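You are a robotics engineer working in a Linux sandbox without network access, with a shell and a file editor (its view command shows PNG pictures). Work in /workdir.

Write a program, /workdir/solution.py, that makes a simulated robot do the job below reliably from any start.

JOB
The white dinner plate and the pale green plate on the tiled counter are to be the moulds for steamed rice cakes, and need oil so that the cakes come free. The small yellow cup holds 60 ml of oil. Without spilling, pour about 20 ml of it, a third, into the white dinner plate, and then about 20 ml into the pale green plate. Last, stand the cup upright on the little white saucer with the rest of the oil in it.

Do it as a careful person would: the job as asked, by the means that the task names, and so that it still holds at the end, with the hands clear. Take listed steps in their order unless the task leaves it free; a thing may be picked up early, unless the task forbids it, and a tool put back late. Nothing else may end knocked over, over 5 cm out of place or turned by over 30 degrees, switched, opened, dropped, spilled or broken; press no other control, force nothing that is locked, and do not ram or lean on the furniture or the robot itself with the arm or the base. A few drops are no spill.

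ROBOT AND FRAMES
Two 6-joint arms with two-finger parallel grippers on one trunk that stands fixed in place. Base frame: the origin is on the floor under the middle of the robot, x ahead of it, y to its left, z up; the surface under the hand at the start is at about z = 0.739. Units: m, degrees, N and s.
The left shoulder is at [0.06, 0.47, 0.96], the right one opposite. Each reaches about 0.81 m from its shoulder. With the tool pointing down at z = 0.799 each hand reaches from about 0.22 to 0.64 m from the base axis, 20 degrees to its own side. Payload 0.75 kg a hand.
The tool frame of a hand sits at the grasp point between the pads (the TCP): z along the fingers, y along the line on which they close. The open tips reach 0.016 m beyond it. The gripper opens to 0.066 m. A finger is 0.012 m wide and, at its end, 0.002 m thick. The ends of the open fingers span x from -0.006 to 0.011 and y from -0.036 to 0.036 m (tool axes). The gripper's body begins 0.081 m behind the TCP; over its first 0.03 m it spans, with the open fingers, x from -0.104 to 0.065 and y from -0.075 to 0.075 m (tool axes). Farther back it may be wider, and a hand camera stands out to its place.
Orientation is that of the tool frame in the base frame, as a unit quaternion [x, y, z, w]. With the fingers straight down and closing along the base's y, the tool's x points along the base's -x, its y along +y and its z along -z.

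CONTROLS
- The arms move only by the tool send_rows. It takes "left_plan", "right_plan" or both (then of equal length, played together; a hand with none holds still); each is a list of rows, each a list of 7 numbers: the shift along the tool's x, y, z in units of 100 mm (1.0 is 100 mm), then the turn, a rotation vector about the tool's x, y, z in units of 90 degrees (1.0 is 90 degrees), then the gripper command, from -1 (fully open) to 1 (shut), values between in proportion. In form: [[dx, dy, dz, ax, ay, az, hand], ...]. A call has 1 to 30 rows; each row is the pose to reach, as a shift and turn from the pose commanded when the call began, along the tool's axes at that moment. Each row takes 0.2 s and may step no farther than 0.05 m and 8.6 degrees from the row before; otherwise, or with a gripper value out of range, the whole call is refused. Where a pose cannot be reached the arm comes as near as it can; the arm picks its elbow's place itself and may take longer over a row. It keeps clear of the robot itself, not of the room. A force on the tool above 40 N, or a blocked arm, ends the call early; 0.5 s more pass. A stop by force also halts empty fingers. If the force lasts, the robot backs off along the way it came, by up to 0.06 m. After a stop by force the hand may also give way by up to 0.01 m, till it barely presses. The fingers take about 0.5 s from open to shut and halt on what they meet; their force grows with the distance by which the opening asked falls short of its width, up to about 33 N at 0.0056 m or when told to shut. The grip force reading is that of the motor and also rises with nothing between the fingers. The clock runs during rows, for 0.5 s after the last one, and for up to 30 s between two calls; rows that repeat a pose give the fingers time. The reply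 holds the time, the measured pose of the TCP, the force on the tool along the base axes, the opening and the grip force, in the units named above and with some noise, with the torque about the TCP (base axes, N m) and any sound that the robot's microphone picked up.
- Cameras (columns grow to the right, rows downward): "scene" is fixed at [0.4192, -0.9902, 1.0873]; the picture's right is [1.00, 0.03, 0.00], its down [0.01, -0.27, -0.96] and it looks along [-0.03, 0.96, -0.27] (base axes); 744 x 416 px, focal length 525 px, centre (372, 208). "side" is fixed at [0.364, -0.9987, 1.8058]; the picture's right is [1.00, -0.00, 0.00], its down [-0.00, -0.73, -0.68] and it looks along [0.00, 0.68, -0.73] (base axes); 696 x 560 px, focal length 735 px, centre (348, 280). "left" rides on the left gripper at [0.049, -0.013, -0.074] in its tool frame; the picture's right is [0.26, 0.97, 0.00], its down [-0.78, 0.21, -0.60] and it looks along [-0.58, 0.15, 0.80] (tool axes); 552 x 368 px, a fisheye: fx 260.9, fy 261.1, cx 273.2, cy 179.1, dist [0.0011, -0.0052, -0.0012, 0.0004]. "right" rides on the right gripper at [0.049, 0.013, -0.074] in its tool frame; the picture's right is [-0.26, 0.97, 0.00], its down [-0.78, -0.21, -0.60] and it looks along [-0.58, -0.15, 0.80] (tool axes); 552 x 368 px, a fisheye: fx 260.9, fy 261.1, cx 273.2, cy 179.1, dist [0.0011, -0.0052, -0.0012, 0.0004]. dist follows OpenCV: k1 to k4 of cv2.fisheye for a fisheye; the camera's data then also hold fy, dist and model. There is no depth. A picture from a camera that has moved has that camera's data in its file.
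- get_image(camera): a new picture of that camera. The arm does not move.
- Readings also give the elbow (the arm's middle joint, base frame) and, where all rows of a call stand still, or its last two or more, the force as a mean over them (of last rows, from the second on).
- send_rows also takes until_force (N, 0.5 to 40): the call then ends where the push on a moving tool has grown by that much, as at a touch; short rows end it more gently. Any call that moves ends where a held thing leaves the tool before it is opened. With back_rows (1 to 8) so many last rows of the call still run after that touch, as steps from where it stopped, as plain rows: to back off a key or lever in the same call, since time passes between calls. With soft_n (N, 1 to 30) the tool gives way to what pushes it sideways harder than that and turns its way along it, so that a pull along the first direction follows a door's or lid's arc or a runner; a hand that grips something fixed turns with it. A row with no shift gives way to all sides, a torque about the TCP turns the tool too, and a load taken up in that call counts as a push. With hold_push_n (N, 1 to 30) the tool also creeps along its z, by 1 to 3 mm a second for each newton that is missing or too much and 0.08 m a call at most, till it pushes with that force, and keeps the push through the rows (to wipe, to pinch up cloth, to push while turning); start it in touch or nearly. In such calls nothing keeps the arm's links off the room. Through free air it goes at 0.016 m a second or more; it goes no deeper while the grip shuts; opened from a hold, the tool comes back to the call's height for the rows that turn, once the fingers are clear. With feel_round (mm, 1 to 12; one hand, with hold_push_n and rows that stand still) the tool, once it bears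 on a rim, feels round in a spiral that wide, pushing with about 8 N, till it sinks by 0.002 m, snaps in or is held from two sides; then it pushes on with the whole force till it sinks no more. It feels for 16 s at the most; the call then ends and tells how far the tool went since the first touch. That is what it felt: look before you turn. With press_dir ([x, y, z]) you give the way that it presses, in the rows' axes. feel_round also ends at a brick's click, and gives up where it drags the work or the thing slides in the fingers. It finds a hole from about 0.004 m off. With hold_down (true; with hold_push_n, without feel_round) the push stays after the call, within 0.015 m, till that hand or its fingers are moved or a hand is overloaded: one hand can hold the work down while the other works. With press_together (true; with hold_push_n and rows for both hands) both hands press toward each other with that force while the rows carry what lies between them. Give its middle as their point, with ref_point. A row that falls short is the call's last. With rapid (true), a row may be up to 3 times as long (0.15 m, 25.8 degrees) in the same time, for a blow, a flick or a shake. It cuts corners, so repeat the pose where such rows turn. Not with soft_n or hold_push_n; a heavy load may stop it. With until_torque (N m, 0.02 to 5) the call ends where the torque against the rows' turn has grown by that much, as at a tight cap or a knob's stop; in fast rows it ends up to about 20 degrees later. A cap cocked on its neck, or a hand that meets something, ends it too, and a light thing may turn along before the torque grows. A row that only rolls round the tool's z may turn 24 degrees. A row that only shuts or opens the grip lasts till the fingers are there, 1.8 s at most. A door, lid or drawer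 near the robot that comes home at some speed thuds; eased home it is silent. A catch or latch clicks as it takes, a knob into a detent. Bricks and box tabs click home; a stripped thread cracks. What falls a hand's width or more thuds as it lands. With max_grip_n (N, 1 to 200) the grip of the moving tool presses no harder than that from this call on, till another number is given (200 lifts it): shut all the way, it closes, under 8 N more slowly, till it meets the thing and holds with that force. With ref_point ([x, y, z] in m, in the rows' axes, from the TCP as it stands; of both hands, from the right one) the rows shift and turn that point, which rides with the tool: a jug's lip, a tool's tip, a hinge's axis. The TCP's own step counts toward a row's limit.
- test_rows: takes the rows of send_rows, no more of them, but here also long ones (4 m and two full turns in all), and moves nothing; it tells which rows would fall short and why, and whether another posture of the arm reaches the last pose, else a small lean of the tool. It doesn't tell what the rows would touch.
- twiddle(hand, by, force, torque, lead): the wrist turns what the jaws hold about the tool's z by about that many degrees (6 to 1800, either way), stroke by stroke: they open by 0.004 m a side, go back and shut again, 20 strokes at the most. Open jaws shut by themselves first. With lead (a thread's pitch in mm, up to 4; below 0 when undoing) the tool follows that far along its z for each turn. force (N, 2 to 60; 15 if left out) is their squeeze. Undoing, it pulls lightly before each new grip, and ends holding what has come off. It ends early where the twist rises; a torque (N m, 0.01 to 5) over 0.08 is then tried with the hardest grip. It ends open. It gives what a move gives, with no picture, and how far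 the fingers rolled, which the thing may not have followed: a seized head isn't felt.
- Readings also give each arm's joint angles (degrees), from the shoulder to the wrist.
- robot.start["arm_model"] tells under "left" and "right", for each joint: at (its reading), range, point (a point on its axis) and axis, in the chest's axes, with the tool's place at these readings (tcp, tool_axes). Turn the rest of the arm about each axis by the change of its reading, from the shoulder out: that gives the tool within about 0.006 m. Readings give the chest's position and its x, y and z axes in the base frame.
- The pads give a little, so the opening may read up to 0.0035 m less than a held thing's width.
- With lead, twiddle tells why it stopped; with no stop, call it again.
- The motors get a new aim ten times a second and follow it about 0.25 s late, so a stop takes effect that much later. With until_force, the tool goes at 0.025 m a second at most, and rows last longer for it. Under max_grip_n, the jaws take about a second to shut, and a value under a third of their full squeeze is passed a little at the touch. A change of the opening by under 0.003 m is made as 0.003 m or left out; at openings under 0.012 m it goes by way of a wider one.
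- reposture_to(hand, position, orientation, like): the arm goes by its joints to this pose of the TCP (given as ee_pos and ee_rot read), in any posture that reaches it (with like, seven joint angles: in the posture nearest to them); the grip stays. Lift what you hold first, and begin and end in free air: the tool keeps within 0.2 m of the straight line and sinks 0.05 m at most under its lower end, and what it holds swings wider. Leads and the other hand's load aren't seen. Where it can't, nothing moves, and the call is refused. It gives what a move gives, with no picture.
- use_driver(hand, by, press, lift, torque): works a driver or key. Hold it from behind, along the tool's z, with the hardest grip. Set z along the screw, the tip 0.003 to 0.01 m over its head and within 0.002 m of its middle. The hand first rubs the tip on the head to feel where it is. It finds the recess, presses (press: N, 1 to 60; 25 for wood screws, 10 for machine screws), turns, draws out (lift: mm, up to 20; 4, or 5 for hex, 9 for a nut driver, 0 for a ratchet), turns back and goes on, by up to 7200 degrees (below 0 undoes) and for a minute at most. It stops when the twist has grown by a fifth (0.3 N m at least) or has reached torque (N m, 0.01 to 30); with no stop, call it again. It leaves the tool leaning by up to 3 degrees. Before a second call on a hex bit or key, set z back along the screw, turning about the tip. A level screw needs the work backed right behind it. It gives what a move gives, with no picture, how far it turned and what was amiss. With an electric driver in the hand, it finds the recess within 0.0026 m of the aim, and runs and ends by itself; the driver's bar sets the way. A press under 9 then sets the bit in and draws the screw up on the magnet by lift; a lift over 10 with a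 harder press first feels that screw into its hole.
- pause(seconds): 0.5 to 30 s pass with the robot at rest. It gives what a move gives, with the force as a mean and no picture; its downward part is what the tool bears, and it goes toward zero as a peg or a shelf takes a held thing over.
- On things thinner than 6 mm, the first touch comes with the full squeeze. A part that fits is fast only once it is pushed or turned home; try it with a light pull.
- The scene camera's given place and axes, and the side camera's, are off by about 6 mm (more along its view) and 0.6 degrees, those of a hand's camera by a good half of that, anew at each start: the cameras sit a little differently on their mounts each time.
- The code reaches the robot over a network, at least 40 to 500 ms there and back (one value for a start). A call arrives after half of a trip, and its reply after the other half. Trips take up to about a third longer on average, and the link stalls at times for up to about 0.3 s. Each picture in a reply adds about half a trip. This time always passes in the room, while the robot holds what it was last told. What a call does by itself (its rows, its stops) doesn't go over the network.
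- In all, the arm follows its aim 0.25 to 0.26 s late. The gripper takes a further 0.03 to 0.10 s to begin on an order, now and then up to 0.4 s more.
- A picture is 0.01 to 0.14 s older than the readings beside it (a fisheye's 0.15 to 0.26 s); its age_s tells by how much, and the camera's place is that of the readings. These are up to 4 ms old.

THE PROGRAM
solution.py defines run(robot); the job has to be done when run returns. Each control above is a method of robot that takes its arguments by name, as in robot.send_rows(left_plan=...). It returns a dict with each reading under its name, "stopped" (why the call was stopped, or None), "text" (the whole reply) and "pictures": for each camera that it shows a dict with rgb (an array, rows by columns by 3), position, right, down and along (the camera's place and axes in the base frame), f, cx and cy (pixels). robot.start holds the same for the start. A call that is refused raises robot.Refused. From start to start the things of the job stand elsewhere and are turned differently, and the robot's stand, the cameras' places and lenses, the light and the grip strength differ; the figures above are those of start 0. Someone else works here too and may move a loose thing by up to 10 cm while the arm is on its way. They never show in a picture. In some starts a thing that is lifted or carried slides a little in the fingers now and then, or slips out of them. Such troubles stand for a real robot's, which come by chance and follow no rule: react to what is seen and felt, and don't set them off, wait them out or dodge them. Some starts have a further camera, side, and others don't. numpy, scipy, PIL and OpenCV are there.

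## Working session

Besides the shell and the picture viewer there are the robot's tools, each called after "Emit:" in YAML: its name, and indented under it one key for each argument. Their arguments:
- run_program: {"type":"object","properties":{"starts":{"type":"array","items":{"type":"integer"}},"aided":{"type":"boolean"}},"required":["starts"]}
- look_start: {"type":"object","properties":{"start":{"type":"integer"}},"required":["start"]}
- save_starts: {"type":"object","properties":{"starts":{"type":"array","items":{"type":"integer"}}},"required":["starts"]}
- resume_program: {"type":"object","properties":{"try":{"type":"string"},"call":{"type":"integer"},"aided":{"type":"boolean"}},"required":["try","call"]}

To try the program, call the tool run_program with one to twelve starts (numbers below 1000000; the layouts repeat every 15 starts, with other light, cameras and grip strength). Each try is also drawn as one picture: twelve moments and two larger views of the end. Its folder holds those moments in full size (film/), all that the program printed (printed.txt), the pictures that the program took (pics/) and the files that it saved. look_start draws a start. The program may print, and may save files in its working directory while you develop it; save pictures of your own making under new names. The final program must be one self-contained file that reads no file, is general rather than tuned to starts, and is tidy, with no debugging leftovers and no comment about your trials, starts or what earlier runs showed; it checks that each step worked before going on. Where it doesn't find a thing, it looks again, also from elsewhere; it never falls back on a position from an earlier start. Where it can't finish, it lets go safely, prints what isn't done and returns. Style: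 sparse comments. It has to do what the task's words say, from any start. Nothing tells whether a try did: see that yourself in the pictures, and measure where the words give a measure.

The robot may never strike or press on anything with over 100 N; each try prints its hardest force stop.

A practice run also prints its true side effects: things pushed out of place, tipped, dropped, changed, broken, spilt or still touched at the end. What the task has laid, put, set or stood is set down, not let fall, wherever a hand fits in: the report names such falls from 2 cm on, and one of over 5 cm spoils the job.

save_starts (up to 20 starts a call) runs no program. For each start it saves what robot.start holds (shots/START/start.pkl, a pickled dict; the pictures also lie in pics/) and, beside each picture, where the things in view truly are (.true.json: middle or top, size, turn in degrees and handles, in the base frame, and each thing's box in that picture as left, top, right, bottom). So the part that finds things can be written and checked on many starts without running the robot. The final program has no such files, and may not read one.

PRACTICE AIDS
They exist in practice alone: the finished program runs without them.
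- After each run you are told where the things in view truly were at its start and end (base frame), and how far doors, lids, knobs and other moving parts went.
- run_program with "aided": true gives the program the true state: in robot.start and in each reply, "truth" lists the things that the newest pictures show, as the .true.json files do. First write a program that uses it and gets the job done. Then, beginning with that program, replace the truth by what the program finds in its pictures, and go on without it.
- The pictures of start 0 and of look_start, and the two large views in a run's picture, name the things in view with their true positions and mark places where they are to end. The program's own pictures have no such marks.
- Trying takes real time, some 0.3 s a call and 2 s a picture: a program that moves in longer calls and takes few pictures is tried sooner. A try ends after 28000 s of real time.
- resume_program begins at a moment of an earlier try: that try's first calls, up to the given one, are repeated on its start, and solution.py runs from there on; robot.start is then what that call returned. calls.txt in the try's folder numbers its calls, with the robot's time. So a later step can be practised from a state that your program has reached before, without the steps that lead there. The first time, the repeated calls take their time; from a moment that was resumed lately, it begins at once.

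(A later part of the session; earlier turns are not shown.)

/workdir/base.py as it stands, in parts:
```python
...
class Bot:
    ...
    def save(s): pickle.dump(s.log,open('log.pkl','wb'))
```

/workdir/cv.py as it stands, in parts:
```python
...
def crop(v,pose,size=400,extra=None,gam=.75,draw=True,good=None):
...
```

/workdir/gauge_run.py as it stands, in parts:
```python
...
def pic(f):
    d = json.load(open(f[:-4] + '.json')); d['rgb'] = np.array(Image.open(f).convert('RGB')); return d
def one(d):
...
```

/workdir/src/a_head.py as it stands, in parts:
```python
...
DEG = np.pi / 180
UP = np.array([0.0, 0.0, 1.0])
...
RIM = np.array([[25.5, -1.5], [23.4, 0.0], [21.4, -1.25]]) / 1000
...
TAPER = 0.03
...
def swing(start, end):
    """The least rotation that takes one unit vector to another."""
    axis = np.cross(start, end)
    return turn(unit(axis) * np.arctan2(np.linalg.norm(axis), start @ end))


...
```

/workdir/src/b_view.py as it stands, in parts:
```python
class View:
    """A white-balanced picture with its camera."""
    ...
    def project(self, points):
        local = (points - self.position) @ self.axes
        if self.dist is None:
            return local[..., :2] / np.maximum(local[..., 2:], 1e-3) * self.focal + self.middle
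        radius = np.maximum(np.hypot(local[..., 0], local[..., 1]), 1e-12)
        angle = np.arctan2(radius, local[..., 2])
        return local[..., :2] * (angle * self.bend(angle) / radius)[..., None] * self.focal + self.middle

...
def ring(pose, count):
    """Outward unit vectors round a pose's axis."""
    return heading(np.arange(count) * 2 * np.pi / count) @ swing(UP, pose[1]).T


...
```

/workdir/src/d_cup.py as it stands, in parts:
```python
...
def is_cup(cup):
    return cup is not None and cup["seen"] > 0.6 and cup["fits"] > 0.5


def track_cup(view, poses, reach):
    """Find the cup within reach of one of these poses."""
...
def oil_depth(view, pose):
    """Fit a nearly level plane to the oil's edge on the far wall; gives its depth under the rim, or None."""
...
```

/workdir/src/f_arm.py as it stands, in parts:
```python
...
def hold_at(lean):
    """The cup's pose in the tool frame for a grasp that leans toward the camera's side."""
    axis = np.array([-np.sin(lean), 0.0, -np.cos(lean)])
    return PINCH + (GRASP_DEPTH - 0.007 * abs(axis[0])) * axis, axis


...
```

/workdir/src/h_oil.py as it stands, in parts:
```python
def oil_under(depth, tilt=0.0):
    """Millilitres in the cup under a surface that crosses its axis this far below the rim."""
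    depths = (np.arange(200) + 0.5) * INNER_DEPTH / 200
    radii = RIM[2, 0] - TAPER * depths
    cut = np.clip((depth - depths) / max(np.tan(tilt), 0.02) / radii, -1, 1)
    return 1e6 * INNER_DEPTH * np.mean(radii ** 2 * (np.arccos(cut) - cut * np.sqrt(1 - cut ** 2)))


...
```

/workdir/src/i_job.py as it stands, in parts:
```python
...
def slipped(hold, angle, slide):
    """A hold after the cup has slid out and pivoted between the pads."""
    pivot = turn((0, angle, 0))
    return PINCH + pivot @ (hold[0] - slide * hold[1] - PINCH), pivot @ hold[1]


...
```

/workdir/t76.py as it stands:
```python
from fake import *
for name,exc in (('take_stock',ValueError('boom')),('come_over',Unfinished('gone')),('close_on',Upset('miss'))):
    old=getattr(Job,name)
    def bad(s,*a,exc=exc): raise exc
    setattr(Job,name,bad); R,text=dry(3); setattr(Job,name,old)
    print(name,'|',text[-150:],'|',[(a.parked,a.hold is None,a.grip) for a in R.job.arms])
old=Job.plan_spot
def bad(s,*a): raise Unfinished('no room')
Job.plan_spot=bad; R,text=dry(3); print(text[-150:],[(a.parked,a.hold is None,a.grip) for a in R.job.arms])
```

```bash
cd /workdir && sed -n 960,1431p solution.py
```

```text
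        for guess in guesses:
            cup = track_cup(view, [(guess, UP)], 0.024)
            if not is_cup(cup) or angle_between(cup["axis"], UP) > 15 * DEG:
                continue
            votes, outward = handle_votes(view, cup)
            ray, axis = cup["middle"] - view.position, cup["axis"] @ view.axes
            middle, distance = ray @ view.axes, np.linalg.norm(ray)
            if self.chart.enter_point(view, "cup", cup["middle"], cup["cover"]) is None:
                continue
            if distance < 0.25 and self.chart.heights["cup"] < COUNTER + CUP_HEIGHT + 0.001:
                self.chart.enter_up(view, view.axes @ axis, 2 * DEG)
            if self.handle is not None:
                votes = votes + np.maximum(outward @ heading(self.handle), 0) ** 30
            if votes.max() > 2 or distance < 0.25:
                self.handle = bearing(outward[votes.argmax()])
            return view.position + view.axes @ middle
        return None

    def glimpse_cup(self, view):
        """Place the cup by its colour alone; tells whether it shows."""
        places = yellow_places(view)
        if places and ("cup" not in self.chart.known or np.linalg.norm(places[0] - self.chart.place("cup")) > 0.04):
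            self.chart.put("cup", places[0])
        return bool(places)

    def overview(self, arm, names, picture=None):
        """Take a picture and give those of the things that it shows."""
        view = self.look(arm, picture)
        self.overviews.append(view)
        found = {name for name in DISHES if name in names and self.sight_dish(view, name) is not None}
        if "cup" in names and (self.sight_cup(view) is not None or self.glimpse_cup(view)):
            found.add("cup")
        return found

    def go_to_lookout(self, arm, number):
        position, towards, lean = LOOKOUTS[number]
        mirror = 1 if arm.side == "right" else -1
        place = np.array(position) * (1, mirror, 1)
        if number or not arm.parked:
            arm.move(stance(hold_at(lean * DEG), place, mirror * towards * DEG + np.pi))
        arm.parked = number == 0

    def park(self, arm):
        if arm.hold is None:
            self.go_to_lookout(arm, 0)

    def make_room(self, arm):
        self.park(self.arms[arm is self.arms[0]])

    def search(self, names):
        """Look from one place after another till these things are seen."""
        missing = set(names)
        for number in range(len(LOOKOUTS)):
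            for arm in self.arms:
                self.make_room(arm)
                self.go_to_lookout(arm, number)
                missing -= self.overview(arm, missing)
                if not missing:
                    return
            self.chart.known -= missing
        raise Unfinished(f"the {' and the '.join(sorted(missing))} could not be found")

    def survey(self):
        for arm in self.arms:
            self.overview(arm, THINGS, self.robot.start["pictures"].get(arm.side))
        for arm in self.arms:
            self.park(arm)
        for arm in self.arms:
            self.overview(arm, THINGS)
        if len(self.chart.known) < len(THINGS):
            self.search(set(THINGS) - self.chart.known)

    def room(self, places):
        """How much room the cup has to spare toward the dishes and the counter's front edge."""
        for view in self.overviews:
            view.arm.aim(view)
        return np.minimum(self.clearance(places), places[:, 0] - counter_front(self.overviews[:6])) - 0.045

    def spots(self):
        """Places on the bare counter where the cup may stand, and how near each is to trouble."""
        x, y = np.meshgrid(np.arange(0.3, 0.505, 0.015), np.arange(-0.18, 0.185, 0.015))
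        places = np.column_stack([x.ravel(), y.ravel(), np.full(x.size, COUNTER + CUP_HEIGHT)])
        room = self.room(places)
        return places[room > 0], 2 * np.clip(1 - room[room > 0] / 0.035, 0, 1) ** 2

    def clearance(self, points):
        return np.min([np.linalg.norm((points - self.chart.place(name))[..., :2], axis=-1) - radius
                       for name, (radius, _) in DISHES.items()], 0)

    def seat(self):
        """Where the rim of the cup will be on the saucer."""
        return flat(self.chart.place("saucer")) + (COUNTER + DISH_FLOOR + CUP_HEIGHT) * UP

    def goal_costs(self, arm, hold, goal):
        """For each facing, the cost of using this hold at a dish."""
        if goal == "saucer":
            return arm.effort(hold, self.seat(), FACINGS)
        plate = self.chart.place(goal)
        strain = np.max([arm.strain(*pouring(hold, plate, FACINGS, tilt * DEG)) for tilt in range(0, 70, 8)], 0)
        # The hand comes down low beside the plate; the front and middle of the counter have room for it.
        hand = plate - 0.15 * heading(FACINGS)
        return strain + np.sum(np.clip((np.abs(hand[:, :2]) - (0.41, abs(plate[1]))) / (0.06, 0.12), 0, None) ** 2, 1)

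    def grasp_costs(self, arm, places, handles, goal, onward):
        """Costs by lean, place and offset of taking the cup there; onward(hold) is the cost of what follows."""
        costs = np.full((len(LEANS), len(places), len(OFFSETS)), np.inf)
        for row, lean in zip(costs, LEANS):
            cost = grasp_cost(lean, OFFSETS, goal)
            if np.isfinite(cost.min()):
                cost = cost + onward(hold_at(lean))
            if np.isfinite(cost.min()):
                row[:] = cost + arm.effort(hold_at(lean), places[:, None], handles[:, None] - OFFSETS)
        return costs

    def direct_costs(self, arm, places, handles, goal):
        return self.grasp_costs(arm, places, handles, goal, lambda hold: self.goal_costs(arm, hold, goal).min())

    def gap(self, places):
        """How far places are from the farther shoulder."""
        return np.max([np.linalg.norm((places - arm.linkage.shoulder)[:, :2], axis=1) for arm in self.arms], 0)

    def plan_grasp(self, goal):
        """The arm, hold and facing for the cup: one that serves the goal, or else one to bring it nearer."""
        place = self.chart.place("cup")[None]
        handle = np.array([np.pi if self.handle is None else self.handle])
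        spots, risk = self.spots()
        between = spots[np.argsort(self.gap(spots) + 0.02 * risk)[:12], None]
        costs = np.array([[self.direct_costs(arm, place, handle, goal),
                           2.5 + self.grasp_costs(arm, place, handle, None,
                                                  lambda hold: arm.effort(hold, between, FACINGS).min(initial=np.inf))]
                          for arm in self.arms])
        if not np.isfinite(costs.min()):
            raise Unfinished("the cup is out of reach")
        number, _, lean, _, offset = np.unravel_index(costs.argmin(), costs.shape)
        return self.arms[number], hold_at(LEANS[lean]), handle[0] - OFFSETS[offset]

    def plan_spot(self, arm, goal):
        """Where and how to set the cup down so that a hand can take it again for the goal."""
        spots, risk = self.spots()
        handles = FACINGS + arm.offset
        crowded = self.clearance(spots[:, None] + 0.058 * heading(handles)) < 0.02
        costs = np.where(crowded, np.inf, arm.effort(arm.hold, spots[:, None], FACINGS) + risk[:, None])
        costs += 0.05 * (1 - np.cos(FACINGS - arm.facing()))
        spot, facing = np.nonzero(np.isfinite(costs))
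        if len(spot) == 0:
            raise Unfinished("there is no room on the counter for the cup")
        onward = 10 + 50 * self.gap(spots[spot])
        for taker in self.arms if goal else ():
            onward = np.minimum(onward, self.direct_costs(taker, spots[spot], handles[facing], goal).min((0, 2)))
        best = np.argmin(costs[spot, facing] + onward)
        return spots[spot[best]], FACINGS[facing[best]]

    def hold_serves(self, arm, goal):
        return np.isfinite(self.goal_costs(arm, arm.hold, goal).min() + use_cost(lean_of(arm.hold), arm.offset, goal))

    def take(self, goal):
        """Get the cup into a hand that can bring it to this dish, by way of the counter where need be."""
        for _ in range(10):
            if not any(np.isfinite(self.goal_costs(arm, hold_at(lean), goal).min() + use_cost(lean, 0.0, goal))
                       for arm in self.arms for lean in LEANS):
                raise Unfinished(f"the {goal} is out of reach")
            arm = self.holder()
            if arm is None:
                self.pick_up(goal)
            elif self.hold_serves(arm, goal):
                return arm
            else:
                self.put_aside(arm, goal)
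        raise Unfinished(f"no hand could take the cup for the {goal}")

    def pick_up(self, goal):
        for _ in range(6):
            arm, hold, facing = self.plan_grasp(goal)
            place = planned = self.chart.place("cup")
            offset = None if self.handle is None else self.handle - facing
            self.make_room(arm)
            for height in (0.10, 0.05):
                arm.move(backed_off(stance(hold, place + 0.3 * (height - 0.05) * heading(facing), facing), height))
                view = self.look(arm)
                place = self.sight_cup(view)
                if (place is None or offset is None or np.linalg.norm(place - planned) > 0.03
                        or abs(wrap(self.handle - facing - offset)) > 11 * DEG):
                    break
                facing = self.handle - offset
                if not np.isfinite(arm.effort(hold, place, facing)):
                    break
            else:
                return self.close_on(arm, hold, place, facing)
            if height < 0.10:
                arm.move(backed_off(arm.pose(), 0.05))
            if place is None:
                self.glimpse_cup(view)
                if np.linalg.norm(self.chart.place("cup") - planned) < 0.04:
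                    self.search(["cup"])
        raise Unfinished("the cup is not to be seen standing upright")

    def close_on(self, arm, hold, place, facing):
        for tolerance in (0.004, 0.004, 0.006):
            arm.move(backed_off(stance(hold, place, facing), 0.006), 0.06)
            arm.wait(1.0)
            position, axes = arm.pose()
            seen = self.cup_in_hand(self.look(arm), ((place - position) @ axes, UP @ axes))
            if seen is None or np.linalg.norm(seen[0] - hold[0]) > 0.02:
                raise Upset("the cup is not between the fingers")
            place = position + axes @ seen[0]
            arm.creep(place - axes @ hold[0])
            position, axes = arm.pose()
            if np.abs((place - position) @ axes - hold[0]).max() < tolerance:
                break
            arm.move(backed_off(stance(hold, place, facing), 0.03), 0.06)
        else:
            raise Upset("the fingers could not be set round the cup")
        arm.set_grip(FIRM, max_grip_n=3)
        arm.set_grip(FIRM, max_grip_n=30)
        if not LEAST_WIDTH < arm.width < 0.054:
            raise Upset("the fingers missed the cup")
        position, axes = arm.pose()
        arm.hold, arm.offset = ((place - position) @ axes * (1, 0, 1), UP @ axes), wrap(self.handle - facing)
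        self.chart.heights["cup"], arm.snug_width = COUNTER + CUP_HEIGHT, arm.width
        # If the cup stays behind, the unloaded arm rises higher than told.
        arm.move(stance(arm.hold, place + (CARRY - 0.006) * UP, facing), 0.07)
        self.watch(arm)

    def cup_in_hand(self, view, hold):
        """The cup's pose in the tool frame, sought near a guess and then wherever it may have slipped."""
        position, axes = view.tool
        for angles, slides in (((0, -6, 6), (0,)), (range(-24, 25, 8), (0, 0.012, 0.024))):
            holds = [slipped(hold, angle * DEG, slide) for slide in slides for angle in angles]
            cup = track_cup(view, [(position + axes @ middle, axes @ axis) for middle, axis in holds], 0.012)
            if is_cup(cup):
                return (cup["middle"] - position) @ axes, cup["axis"] @ axes
        return None

    def watch(self, arm):
        """See how the cup now sits in the fingers; right it if it leans, and stand it down if the hold is unsafe."""
        view, before = self.look(arm), arm.hold
        arm.hold = self.cup_in_hand(view, before) or slipped(before, 0, arm.felt_slide())
        arm.snug_width = arm.width
        arm.aim(view)
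        if angle_between(view.held[1], UP) > (35 if is_shallow(arm.hold) else 6) * DEG:
            arm.move(stance(arm.hold, view.held[0], arm.facing()))
        brimming = self.last_tip is None and (self.oil or FULL_ML) > 0.85 * FULL_ML
        if is_shallow(arm.hold) or (brimming and has_shifted(before, arm.hold)):
            for name in DISHES:
                self.sight_dish(view, name)
            self.rest(arm)
            raise Upset("the cup slid down in the fingers")
        return view

    def carry(self, arm, goal):
        """Carry the cup in stages, each too short to drag it over and spill it if it slides down to the counter."""
        stride = min(0.85 * CUP_HEIGHT * np.sin(tilt_leaving(self.oil or FULL_ML)), 0.03)
        (position, axes), hold = arm.pose(), arm.hold
        lack = COUNTER + CUP_HEIGHT + CARRY - (position + axes @ hold[0])[2]
        start = position + max(lack, 0) * UP, axes
        # The hand turns on the way, before it or after it, whichever suits the joints.
        corners = [(at[0] + (at[1] - like[1]) @ hold[0], like[1]) for at, like in ((start, goal), (goal, start))]
        ways = [arm.stages(start, goal, stride)]
        ways += [arm.stages(start, via, stride) + arm.stages(via, goal, stride) for via in corners]
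        way = min(ways, key=lambda way: min(max(arm.strain(*pose) for pose in way), 10) + 0.1 * len(way))
        for pose in [start] * int(lack > 0.003) + way:
            arm.move(pose, 0.03 if pose is start else None)
            if arm.felt_slide() > 0.004 or -0.03 < self.clearance(pose[0] + pose[1] @ hold[0]) < 0.03 + stride:
                self.watch(arm)
                if has_shifted(hold, arm.hold):
                    raise Upset("the cup slid in the fingers")

    def put_aside(self, arm, goal):
        self.make_room(arm)
        self.overview(self.arms[arm is self.arms[0]], DISHES)
        for _ in range(3):
            place, facing = self.plan_spot(arm, goal)
            self.carry(arm, stance(arm.hold, place + CARRY * UP, facing))
            view = self.watch(arm)
            for name in DISHES:
                self.sight_dish(view, name)
            if self.clearance(place) > 0.036:
                return self.set_down(arm, place, facing)
        raise Upset("the dishes leave no room for the cup")

    def set_down(self, arm, place, facing):
        self.lower(arm, *stance(arm.hold, place, facing))
        self.leave(arm, place[2])

    def rest(self, arm):
        """Stand a cup that has slid in the fingers on the nearest level place, without turning the hand."""
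        position, axes = arm.pose()
        middle = position + axes @ arm.hold[0]
        shifts = (np.arange(0, 0.1, 0.005)[:, None, None] * heading(FACINGS)).reshape(-1, 3)
        feet = middle - CUP_HEIGHT * axes @ arm.hold[1] + shifts
        in_dish = np.any([np.linalg.norm((feet - self.chart.place(name))[:, :2], axis=1) < 0.55 * radius - 0.02
                          for name, (radius, _) in DISHES.items()], 0)
        handles = feet + 0.05 * heading(arm.facing() + arm.offset)
        on_counter = (self.room(feet) > -0.005) & (self.clearance(handles) > 0.008)
        costs = np.linalg.norm(shifts, axis=1) + 0.003 * np.minimum(arm.strain(position + shifts, axes), 10)
        best = np.argmin(costs + ~(in_dish | on_counter))
        height = COUNTER + DISH_FLOOR * in_dish[best] + CUP_HEIGHT
        if shifts[best].any():
            for shift in (0, shifts[best]):
                arm.move((position + shift + 0.006 * UP, axes), 0.05)
        self.lower(arm, position + shifts[best] + (height - middle[2]) * UP, axes)
        # A leaning cup would rock if let go, so the eased fingers slide down it and guide its rim over its foot.
        arm.set_grip(FIRM, max_grip_n=2)
        arm.hold = self.cup_in_hand(self.look(arm), arm.hold) or arm.hold
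        position, axes = arm.pose()
        lean = flat(axes @ arm.hold[1])
        arm.move((position - CUP_HEIGHT * lean - min(np.linalg.norm(lean), 0.3) * 0.05 * UP, axes), 0.015, learn=False)
        self.leave(arm, height)

    def lower(self, arm, position, axes):
        """Lower the cup toward a pose till it sinks no more."""
        heights = [arm.pose()[0][2] - position[2]]
        for rise in np.arange(np.clip(heights[0], 0, 0.014), -0.03, -0.004):
            arm.move((position + rise * UP, axes), 0.015 if heights[1:] else 0.04, learn=False)
            heights.append(arm.pose()[0][2] - position[2])
            # An arm that has not begun to sink may only be held by its own friction.
            pressed = heights[-1] - rise > (0.004 if heights[0] - heights[-1] > 0.004 else 0.016)
            if len(heights) > 3 and heights[-3] - heights[-1] < 0.003 and pressed and rise < 0:
                return arm.relax()
        raise Upset("the cup met nothing to stand on")

    def leave(self, arm, height):
        position, axes = arm.pose()
        self.chart.put("cup", position + axes @ arm.hold[0])
        self.chart.heights["cup"], self.handle = height, arm.facing() + arm.offset
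        self.let_go(arm)

    def let_go(self, arm):
        """Ease the grip, open and draw back."""
        arm.hold = None
        if arm.grip == FIRM:
            arm.set_grip(FIRM, max_grip_n=2)
        arm.set_grip(OPEN)
        if arm.pose()[0][2] < COUNTER + 0.12:
            arm.move(backed_off(arm.pose(), 0.085), 0.1)

    def gauge(self, arm):
        """The oil in the held cup, in millilitres, or None."""
        readings = []
        for _ in range(4):
            view = self.watch(arm)
            depth = oil_depth(view, view.held)
            if depth is not None and oil_under(depth) < (self.oil or np.inf) + 3:
                readings.append(oil_under(depth))
            if len(readings) > 1 and abs(readings[-1] - readings[-2]) < 1.5:
                return np.mean(readings[-2:])
        return np.median(readings) if readings else None

    def take_stock(self, arm):
        """Gauge the oil; what has gone in the last tip is in that plate, and shows how true the tilt was."""
        left = self.gauge(arm)
        if self.last_tip:
            tipper, hold, plate, aim = self.last_tip
            left = left or aim
            if arm is tipper and angle_between(hold[1], arm.hold[1]) < 1.5 * DEG:
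                self.tilt_error[arm] += np.clip(tilt_leaving(aim) - tilt_leaving(left), -3 * DEG, 3 * DEG)
            self.poured[plate] += self.oil - left
        self.oil, self.last_tip = left or self.oil or FULL_ML, None
        self.share = self.share or (PORTION_ML + self.oil / 3) / 2

    def come_over(self, dish):
        """Bring the cup over a dish that is seen to be there; gives the arm, its facing and the dish's middle."""
        stayed = False
        for _ in range(6):
            arm = self.take(dish)
            self.make_room(arm)
            best = np.argmin(self.goal_costs(arm, arm.hold, dish) + 0.05 * (1 - np.cos(FACINGS - arm.facing())))
            facing, planned = FACINGS[best], self.chart.place(dish)
            self.carry(arm, pouring(arm.hold, planned, facing, 0.0) if dish in PLATES
                       else stance(arm.hold, self.seat() + (CARRY - 0.005) * UP, facing))
            middle = self.sight_dish(self.watch(arm), dish)
            if np.isinf(self.goal_costs(arm, arm.hold, dish)[best]):
                continue
            if middle is None and stayed:
                return arm, facing, planned
            if middle is None:
                self.put_aside(arm, dish)
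                self.search([dish])
                stayed = np.linalg.norm(self.chart.place(dish) - planned) < 0.015
            elif np.linalg.norm(flat(middle - planned)) < 0.02:
                return arm, facing, middle
        raise Unfinished(f"the cup could not be brought over the {dish}")

    def tip(self, arm, plate, facing, tilt):
        """Tip the cup over a plate, let the oil run, and set it upright again."""
        arm.move(pouring(arm.hold, plate, facing, 0.0))
        onset = min(tilt_leaving(self.oil), tilt) - 3 * DEG
        times = np.cumsum([0, onset / (20 * DEG), (tilt - onset) / (10 * DEG)])
        tilts = np.interp(ramp(times[-1], 0.5) * times[-1], times, (0, onset, tilt))
        arm.follow([pouring(arm.hold, plate, facing, angle) for angle in tilts])
        arm.wait(3.0)
        arm.follow([pouring(arm.hold, plate, facing, tilt * (1 - share)) for share in ramp(tilt / (28 * DEG), 0.5)])
        # The film on the cup's wall has to run back before the oil is gauged.
        arm.wait(8.0)

    def pour(self, plate):
        for _ in range(6):
            self.take_stock(self.take(plate))
            owed = self.share - self.poured[plate]
            if owed < 1.6:
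                return
            aim = self.oil - owed
            if aim < 5:
                raise Unfinished("too little oil is left in the cup")
            arm, facing, _ = self.come_over(plate)
            self.last_tip = arm, arm.hold, plate, aim
            self.tip(arm, self.chart.place(plate), facing, tilt_leaving(aim) + self.tilt_error[arm])
        raise Unfinished(f"too little oil ran into the {plate}")

    def stand_on_saucer(self):
        arm, facing, middle = self.come_over("saucer")
        # The handle reaches over the saucer's rim, so the cup stands a little off the middle.
        self.set_down(arm, flat(middle) + self.seat()[2] * UP - 0.008 * heading(facing + arm.offset), facing)
        for _ in range(3):
            view = self.look(arm)
            place = self.sight_cup(view)
            self.sight_dish(view, "saucer")
            if place is not None and np.linalg.norm(flat(place - self.chart.place("saucer"))) < 0.028:
                return
            arm.move(backed_off(arm.pose(), 0.02))
        raise Upset("the cup does not stand on the saucer")

    def regain(self):
        """After a mishap, bring the hands to where a step can begin."""
        for arm in self.arms:
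            position, axes = arm.pose()
            if arm.hold is not None:
                place = position + axes @ arm.hold[0]
                arm.move(stance(arm.hold, flat(place) + max(place[2], COUNTER + CUP_HEIGHT + CARRY) * UP, arm.facing()))
                self.watch(arm)
            elif not arm.parked:
                if arm.grip == FIRM:
                    self.chart.put("cup", position)
                    self.handle = None
                self.let_go(arm)

    def persist(self, step, *arguments):
        for attempt in range(8):
            try:
                if attempt:
                    self.regain()
                return step(*arguments)
            except Upset as upset:
                trouble = upset
        raise Unfinished(str(trouble))

    def withdraw(self):
        """Leave the cup standing and take both hands away."""
        self.regain()
        if self.holder():
            try:
                self.put_aside(self.holder(), None)
            except Unfinished:
                self.rest(self.holder())
        for arm in self.arms:
            self.park(arm)


def run(robot):
    job = Job(robot)
    steps = [("finding the things", job.survey), ("oil in the dinner plate", job.pour, "dinner plate"),
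             ("oil in the green plate", job.pour, "green plate"), ("the cup on the saucer", job.stand_on_saucer)]
    try:
        while steps:
            job.persist(*steps[0][1:])
            steps.pop(0)
    except Exception as trouble:
        print(f"Not done: {', '.join(step[0] for step in steps)}. Reason: {trouble}.")
    try:
        job.persist(job.withdraw)
    except Exception as trouble:
        print(f"The hands could not be taken clear: {trouble}.")
```

```bash
cd /workdir && ls runs | tail -20; cat gauge_run.py; cat t77.py; cat mm.py; (timeout 500 python3 t76.py 2>&1 | tail -20)
```

```text
033_start62
033_start63
033_start67
033_start82
033_start83
033_start86
034_start86
035_start123
035_start124
035_start125
035_start126
035_start127
035_start128
035_start129
035_start130
035_start131
035_start132
035_start133
035_start134
036_start127
"""Re-gauge the oil from a try's saved hand pictures: python3 gauge_run.py 019"""
import sys, glob, json, os
from multiprocessing import Pool
from PIL import Image
exec("\n".join(open(f).read() for f in sorted(glob.glob('/workdir/src/*.py'))))
cv2.setNumThreads(1)
def pic(f):
    d = json.load(open(f[:-4] + '.json')); d['rgb'] = np.array(Image.open(f).convert('RGB')); return d
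def one(d):
    gain = {s: View(pic(f'{d}/pics/000_{s}.png')).gain for s in ('left', 'right')}
    out = []
    for f in sorted(glob.glob(d + '/pics/*.png')):
        n, side = os.path.basename(f)[:-4].split('_')
        if side not in gain or n == '000': continue
        v = View(pic(f), gain[side]); s = 1 if side == 'left' else -1
        if v.position[2] > .95: continue
        u, _, vt = np.linalg.svd(np.array([[.26 * s, .97, 0], [-.78, .21 * s, -.6], [-.58, .15 * s, .8]]).T)
        axes = v.axes @ (u @ vt).T; position = v.position - axes @ [.049, -.013 * s, -.074]
        lean = np.arctan2(-(UP @ axes)[0], -(UP @ axes)[2])
        if abs(lean) > 24 * DEG: continue
        h = hold_at(lean)
        cup = track_cup(v, [(position + axes @ m, axes @ a) for m, a in (slipped(h, k * DEG, 0) for k in (0, -5, 5))], .012)
        if not is_cup(cup): continue
        R = swing(cup['axis'], UP); v.axes = R @ v.axes; v.position = cup['middle'] + R @ (v.position - cup['middle'])
        depth = oil_depth(v, (cup['middle'], UP))
        out.append(f"{side[0]}{oil_under(depth):.0f}" if depth else '-')
    return d.split('_')[-1] + ' ' + ' '.join(out)
if __name__ == '__main__':
    with Pool(4) as p:
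        for l in p.imap(one, sorted(glob.glob(f'/workdir/runs/{sys.argv[1]}_*'))): print(l)
"""hold and level in the saved pictures of a try: t77.py RUN_startN pic,pic"""
from gauge_run import *
d='runs/'+sys.argv[1]; np.set_printoptions(precision=1,suppress=True)
gain = {s: View(pic(f'{d}/pics/000_{s}.png')).gain for s in ('left', 'right')}
for n in sys.argv[2].split(','):
    f=glob.glob(f'{d}/pics/{int(n):03d}_*.png')[0]; side=f[:-4].split('_')[-1]
    v = View(pic(f), gain[side]); s = 1 if side == 'left' else -1
    u, _, vt = np.linalg.svd(np.array([[.26 * s, .97, 0], [-.78, .21 * s, -.6], [-.58, .15 * s, .8]]).T)
    axes = v.axes @ (u @ vt).T; position = v.position - axes @ [.049, -.013 * s, -.074]
    h = hold_at(np.arctan2(-(UP @ axes)[0], -(UP @ axes)[2]))
    cup = track_cup(v, [(position + axes @ m, axes @ a) for m, a in (slipped(h, k * DEG, z) for k in range(-24,25,8) for z in (0,.012,.024))], .012)
    m,a=(cup['middle']-position)@axes,cup['axis']@axes
    print(n,side,'tcp',position*1e3,'facing',round(bearing(axes[:,0])/DEG),'tool lean',round(lean_of(h)/DEG),'hold',m*1e3,'lean',round(lean_of((m,a))/DEG),'depth',round((m-PINCH)@a*1e3),'world tilt',cup['axis'][:2]/DEG,'rim',cup['middle']*1e3,is_cup(cup))
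import sys, glob, os
from PIL import Image, ImageDraw
# mm.py cols scale RUN:n,n,n RUN:n,n
cols, sc = int(sys.argv[1]), float(sys.argv[2]); ims = []
for a in sys.argv[3:]:
    r, ns = a.split(':')
    for n in ns.split(','):
        f = [x for x in sorted(glob.glob(f'/workdir/runs/{r}/pics/*.png')) if '/000_' not in x][int(n):][:1]
        if not f: continue
        im = Image.open(f[0]).convert('RGB').resize((int(552 * sc), int(368 * sc)), Image.LANCZOS)
        ImageDraw.Draw(im).text((3, 3), f'{r[4:]} {os.path.basename(f[0])[:-4]}', fill=(255, 0, 255)); ims.append(im)
w, h = ims[0].size; M = Image.new('RGB', (w * cols, h * -(-len(ims) // cols)))
for i, im in enumerate(ims): M.paste(im, (i % cols * w, i // cols * h))
M.save('/workdir/v/m.png')
take_stock | 000 c0.0) | rows 139 calls 23 bend 57 jump 10 cpu 0.3  Not done: oil in the dinner plate, oil in the green plate, the cup on the saucer. Reason: boom. | [(True, True, -1.0), (True, True, -1.0)]
come_over | 000 c0.0) | rows 139 calls 23 bend 57 jump 10 cpu 0.3  Not done: oil in the dinner plate, oil in the green plate, the cup on the saucer. Reason: gone. | [(True, True, -1.0), (True, True, -1.0)]
close_on | 130 c0.0) | rows 194 calls 35 bend 66 jump 10 cpu 0.9  Not done: oil in the dinner plate, oil in the green plate, the cup on the saucer. Reason: miss. | [(True, True, -1.0), (True, True, -1.0)]
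l8 o130 c0.0) pour(r f-70 c0.0) | rows 300 calls 59 bend 45 jump 10 cpu 0.5  Not done: oil in the green plate, the cup on the saucer. Reason: no room. [(True, True, -1.0), (True, True, -1.0)]
```

```bash
cd /workdir && ls runs/035_start128/pics | grep png | tr '\n' ' '; echo; cat runs/035_start128/printed.txt | head; grep -n "pause" runs/035_start128/calls.txt | head -20; ls runs/035_start128; python3 - <<'E'
from gauge_run import *
print(one('/workdir/runs/035_start128'))
E
```

```text
000_left.png 000_right.png 000_scene.png 000_side.png 004_right.png 005_left.png 008_right.png 010_right.png 014_right.png 021_right.png 022_right.png 023_right.png 046_right.png 055_right.png 056_right.png 057_left.png 069_right.png 085_left.png 087_left.png 090_left.png 096_left.png 097_left.png 098_left.png 108_left.png 116_left.png 117_left.png 118_left.png 119_right.png 126_left.png 140_right.png 142_right.png 146_right.png 151_right.png 159_right.png 172_right.png 
10:10 19.6 s pause
40:40 62.9 s pause
42:42 74.4 s pause
71:71 116.2 s pause
90:90 146.3 s pause
92:92 158.2 s pause
118:118 199.1 s pause
calls.txt
film
film.png
pics
printed.txt
solution.py
start128 r59 r58 r59 r59 r58 r39 r39 r40 l40 l40 l40 l40 l40 l15 l15 l15 l22
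```

```bash
cd /workdir && sed -n 80,135p runs/035_start128/calls.txt | cut -c1-100; python3 - <<'E'
from PIL import Image, ImageDraw
fs=['097_left','108_left','116_left','117_left','118_left','126_left']
M=Image.new('RGB',(552*3,368*2))
for i,f in enumerate(fs):
    im=Image.open(f'runs/035_start128/pics/{f}.png').convert('RGB'); ImageDraw.Draw(im).text((3,3),f,fill=(255,0,255)); M.paste(im,(i%3*552,i//3*368))
M.save('v/m.png')
E
```

```text
80 126.6 s send_rows
81 128.2 s send_rows
82 129.7 s send_rows
83 131.3 s send_rows
84 132.9 s send_rows
85 134.4 s send_rows
86 136.0 s send_rows
87 136.1 s get_image
88 137.4 s send_rows
89 142.8 s send_rows
90 146.3 s pause
91 149.7 s send_rows
92 158.2 s pause
93 158.3 s get_image
94 158.8 s get_image
95 159.2 s get_image
96 159.6 s get_image
97 162.4 s send_rows
98 164.4 s send_rows
99 166.3 s send_rows
100 168.3 s send_rows
101 170.2 s send_rows
102 170.3 s get_image
103 172.8 s send_rows
104 174.6 s send_rows
105 176.1 s send_rows
106 177.7 s send_rows
107 179.5 s send_rows
108 180.4 s send_rows
109 181.6 s send_rows
110 183.0 s send_rows
111 185.0 s send_rows
112 188.6 s send_rows
113 193.4 s send_rows
114 193.4 s get_image
115 195.2 s send_rows
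116 195.2 s get_image
117 197.5 s send_rows
118 199.1 s pause
119 199.2 s get_image
120 201.1 s send_rows
121 203.5 s send_rows
122 204.7 s send_rows
123 206.6 s send_rows
124 206.7 s get_image
125 208.6 s send_rows
126 210.4 s send_rows
127 212.3 s send_rows
128 214.2 s send_rows
129 215.9 s send_rows
130 217.7 s send_rows
131 217.8 s get_image
132 219.6 s send_rows
133 221.0 s send_rows
134 223.0 s send_rows
135 224.5 s send_rows
```

View /workdir/v/m.png

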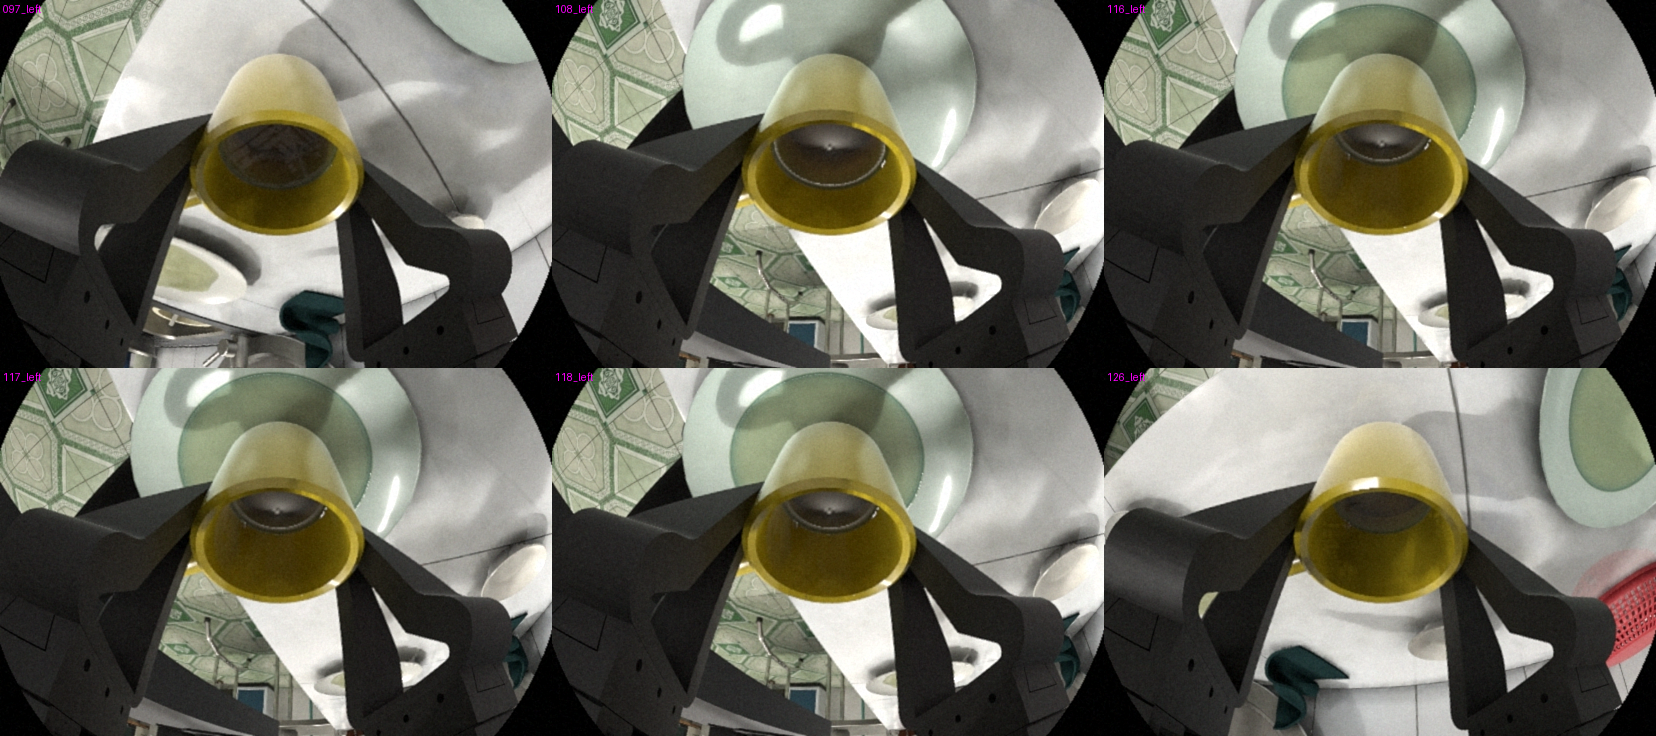

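```bash
cd /workdir && cat > t85.py <<'E'
"""overlay of level rings: t85.py RUN_startN pic,pic"""
from gauge_run import *
from PIL import ImageDraw
d='runs/'+sys.argv[1]
gain = {s: View(pic(f'{d}/pics/000_{s}.png')).gain for s in ('left', 'right')}
ims=[]
for n in sys.argv[2].split(','):
    f=glob.glob(f'{d}/pics/{int(n):03d}_*.png')[0]; side=f[:-4].split('_')[-1]
    v = View(pic(f), gain[side]); s = 1 if side == 'left' else -1
    u, _, vt = np.linalg.svd(np.array([[.26 * s, .97, 0], [-.78, .21 * s, -.6], [-.58, .15 * s, .8]]).T)
    axes = v.axes @ (u @ vt).T; position = v.position - axes @ [.049, -.013 * s, -.074]
    h = hold_at(np.arctan2(-(UP @ axes)[0], -(UP @ axes)[2]))
    cup = track_cup(v, [(position + axes @ m, axes @ a) for m, a in (slipped(h, k * DEG, 0) for k in (0,-5,5))], .012)
    R = swing(cup['axis'], UP); v.axes = R @ v.axes; v.position = cup['middle'] + R @ (v.position - cup['middle'])
    depth = oil_depth(v, (cup['middle'], UP))
    print(n, round(depth*1e3,1), round(oil_under(depth),1), cup['axis'][:2]/DEG)
    c=v.project(cup['middle']); S=5; box=(int(c[0])-70,int(c[1])-60,int(c[0])+70,int(c[1])+30)
    im=Image.open(f).convert('RGB').crop(box).resize((140*S,90*S),Image.BICUBIC).point(lambda x:min(255,int(255*(x/255)**.6)))
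    dr=ImageDraw.Draw(im)
    for ml,col in ((15,'red'),(20,'lime'),(25,'cyan')):
        ds=np.arange(.001,.05,.0001); dd=ds[np.argmin([abs(oil_under(x)-ml) for x in ds])]
        for p in v.project(cup['middle']-dd*UP+(RIM[2,0]-TAPER*dd)*ring((0,UP),40)):
            x,y=(p+.5-box[:2])*S; dr.ellipse((x-1.5,y-1.5,x+1.5,y+1.5),fill=col)
    dr.text((3,3),n,fill='magenta'); ims.append(im)
M=Image.new('RGB',(700*2,450*((len(ims)+1)//2)))
for i,im in enumerate(ims): M.paste(im,(i%2*700,i//2*450))
M.save('v/m.png')
E
python3 t85.py 035_start128 108,116,118,126
```

```text
108 19.4 39.9 [-1.55764952 -0.45638721]
116 38.4 14.7 [-1.52695775 -0.28140549]
118 38.4 14.6 [-1.59090451 -0.1989667 ]
126 33.1 21.6 [-1.54109926 -0.04816761]
```

View /workdir/v/m.png

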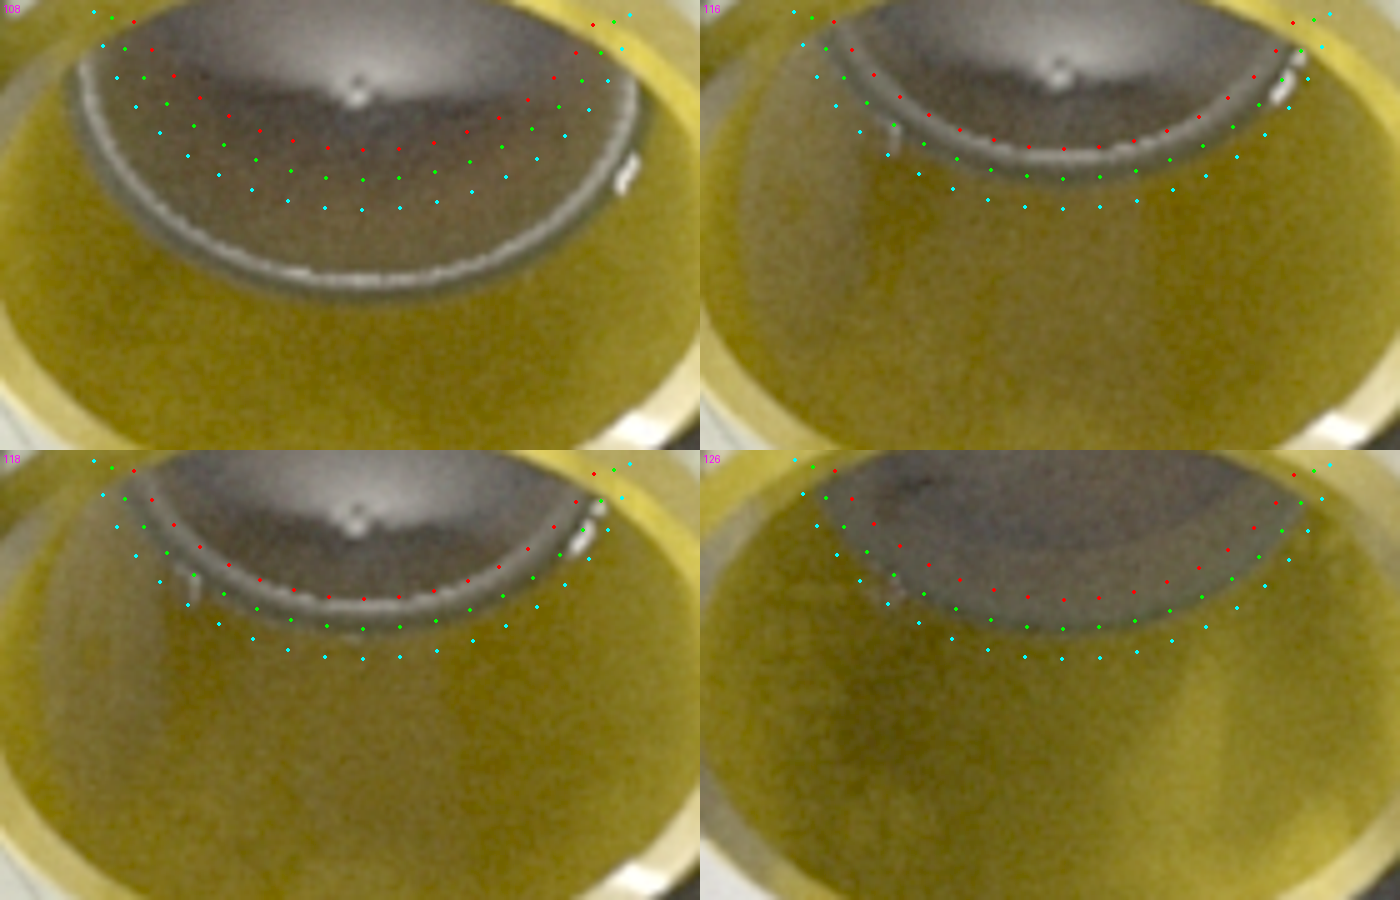

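```bash
cd /workdir && nproc && cat > t86.py <<'E'
"""cache cup poses of all saved hand pictures with a held cup"""
from gauge_run import *
import pickle
def poses(d):
    try: gain = {s: View(pic(f'{d}/pics/000_{s}.png')).gain for s in ('left', 'right')}
    except Exception: return []
    out=[]
    for f in sorted(glob.glob(d + '/pics/*.png')):
        n, side = os.path.basename(f)[:-4].split('_')
        if side not in gain or n == '000': continue
        p=pic(f)
        if p['position'][2]>.95: continue
        v = View(p, gain[side]); s = 1 if side == 'left' else -1
        u, _, vt = np.linalg.svd(np.array([[.26 * s, .97, 0], [-.78, .21 * s, -.6], [-.58, .15 * s, .8]]).T)
        axes = v.axes @ (u @ vt).T; position = v.position - axes @ [.049, -.013 * s, -.074]
        lean = np.arctan2(-(UP @ axes)[0], -(UP @ axes)[2])
        if abs(lean) > 24 * DEG: continue
        h = hold_at(lean)
        cup = track_cup(v, [(position + axes @ m, axes @ a) for m, a in (slipped(h, k * DEG, 0) for k in (0, -5, 5))], .012)
        if not is_cup(cup): continue
        R = swing(cup['axis'], UP)
        out.append((f,gain[side],R@v.axes,cup['middle'] + R @ (v.position - cup['middle']),cup['middle']))
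    return out
if __name__=='__main__':
    ds=[d for d in sorted(glob.glob('/workdir/runs/0*')) if int(os.path.basename(d)[:3])>=19]
    with Pool(4) as p: r=p.map(poses,ds)
    pickle.dump([x for l in r for x in l],open('levels.pkl','wb')); print(len(ds),sum(map(len,r)))
E
time python3 t86.py
```

```text
2
154 3139
real	7m19.101s
user	13m29.167s
sys	0m50.432s
```

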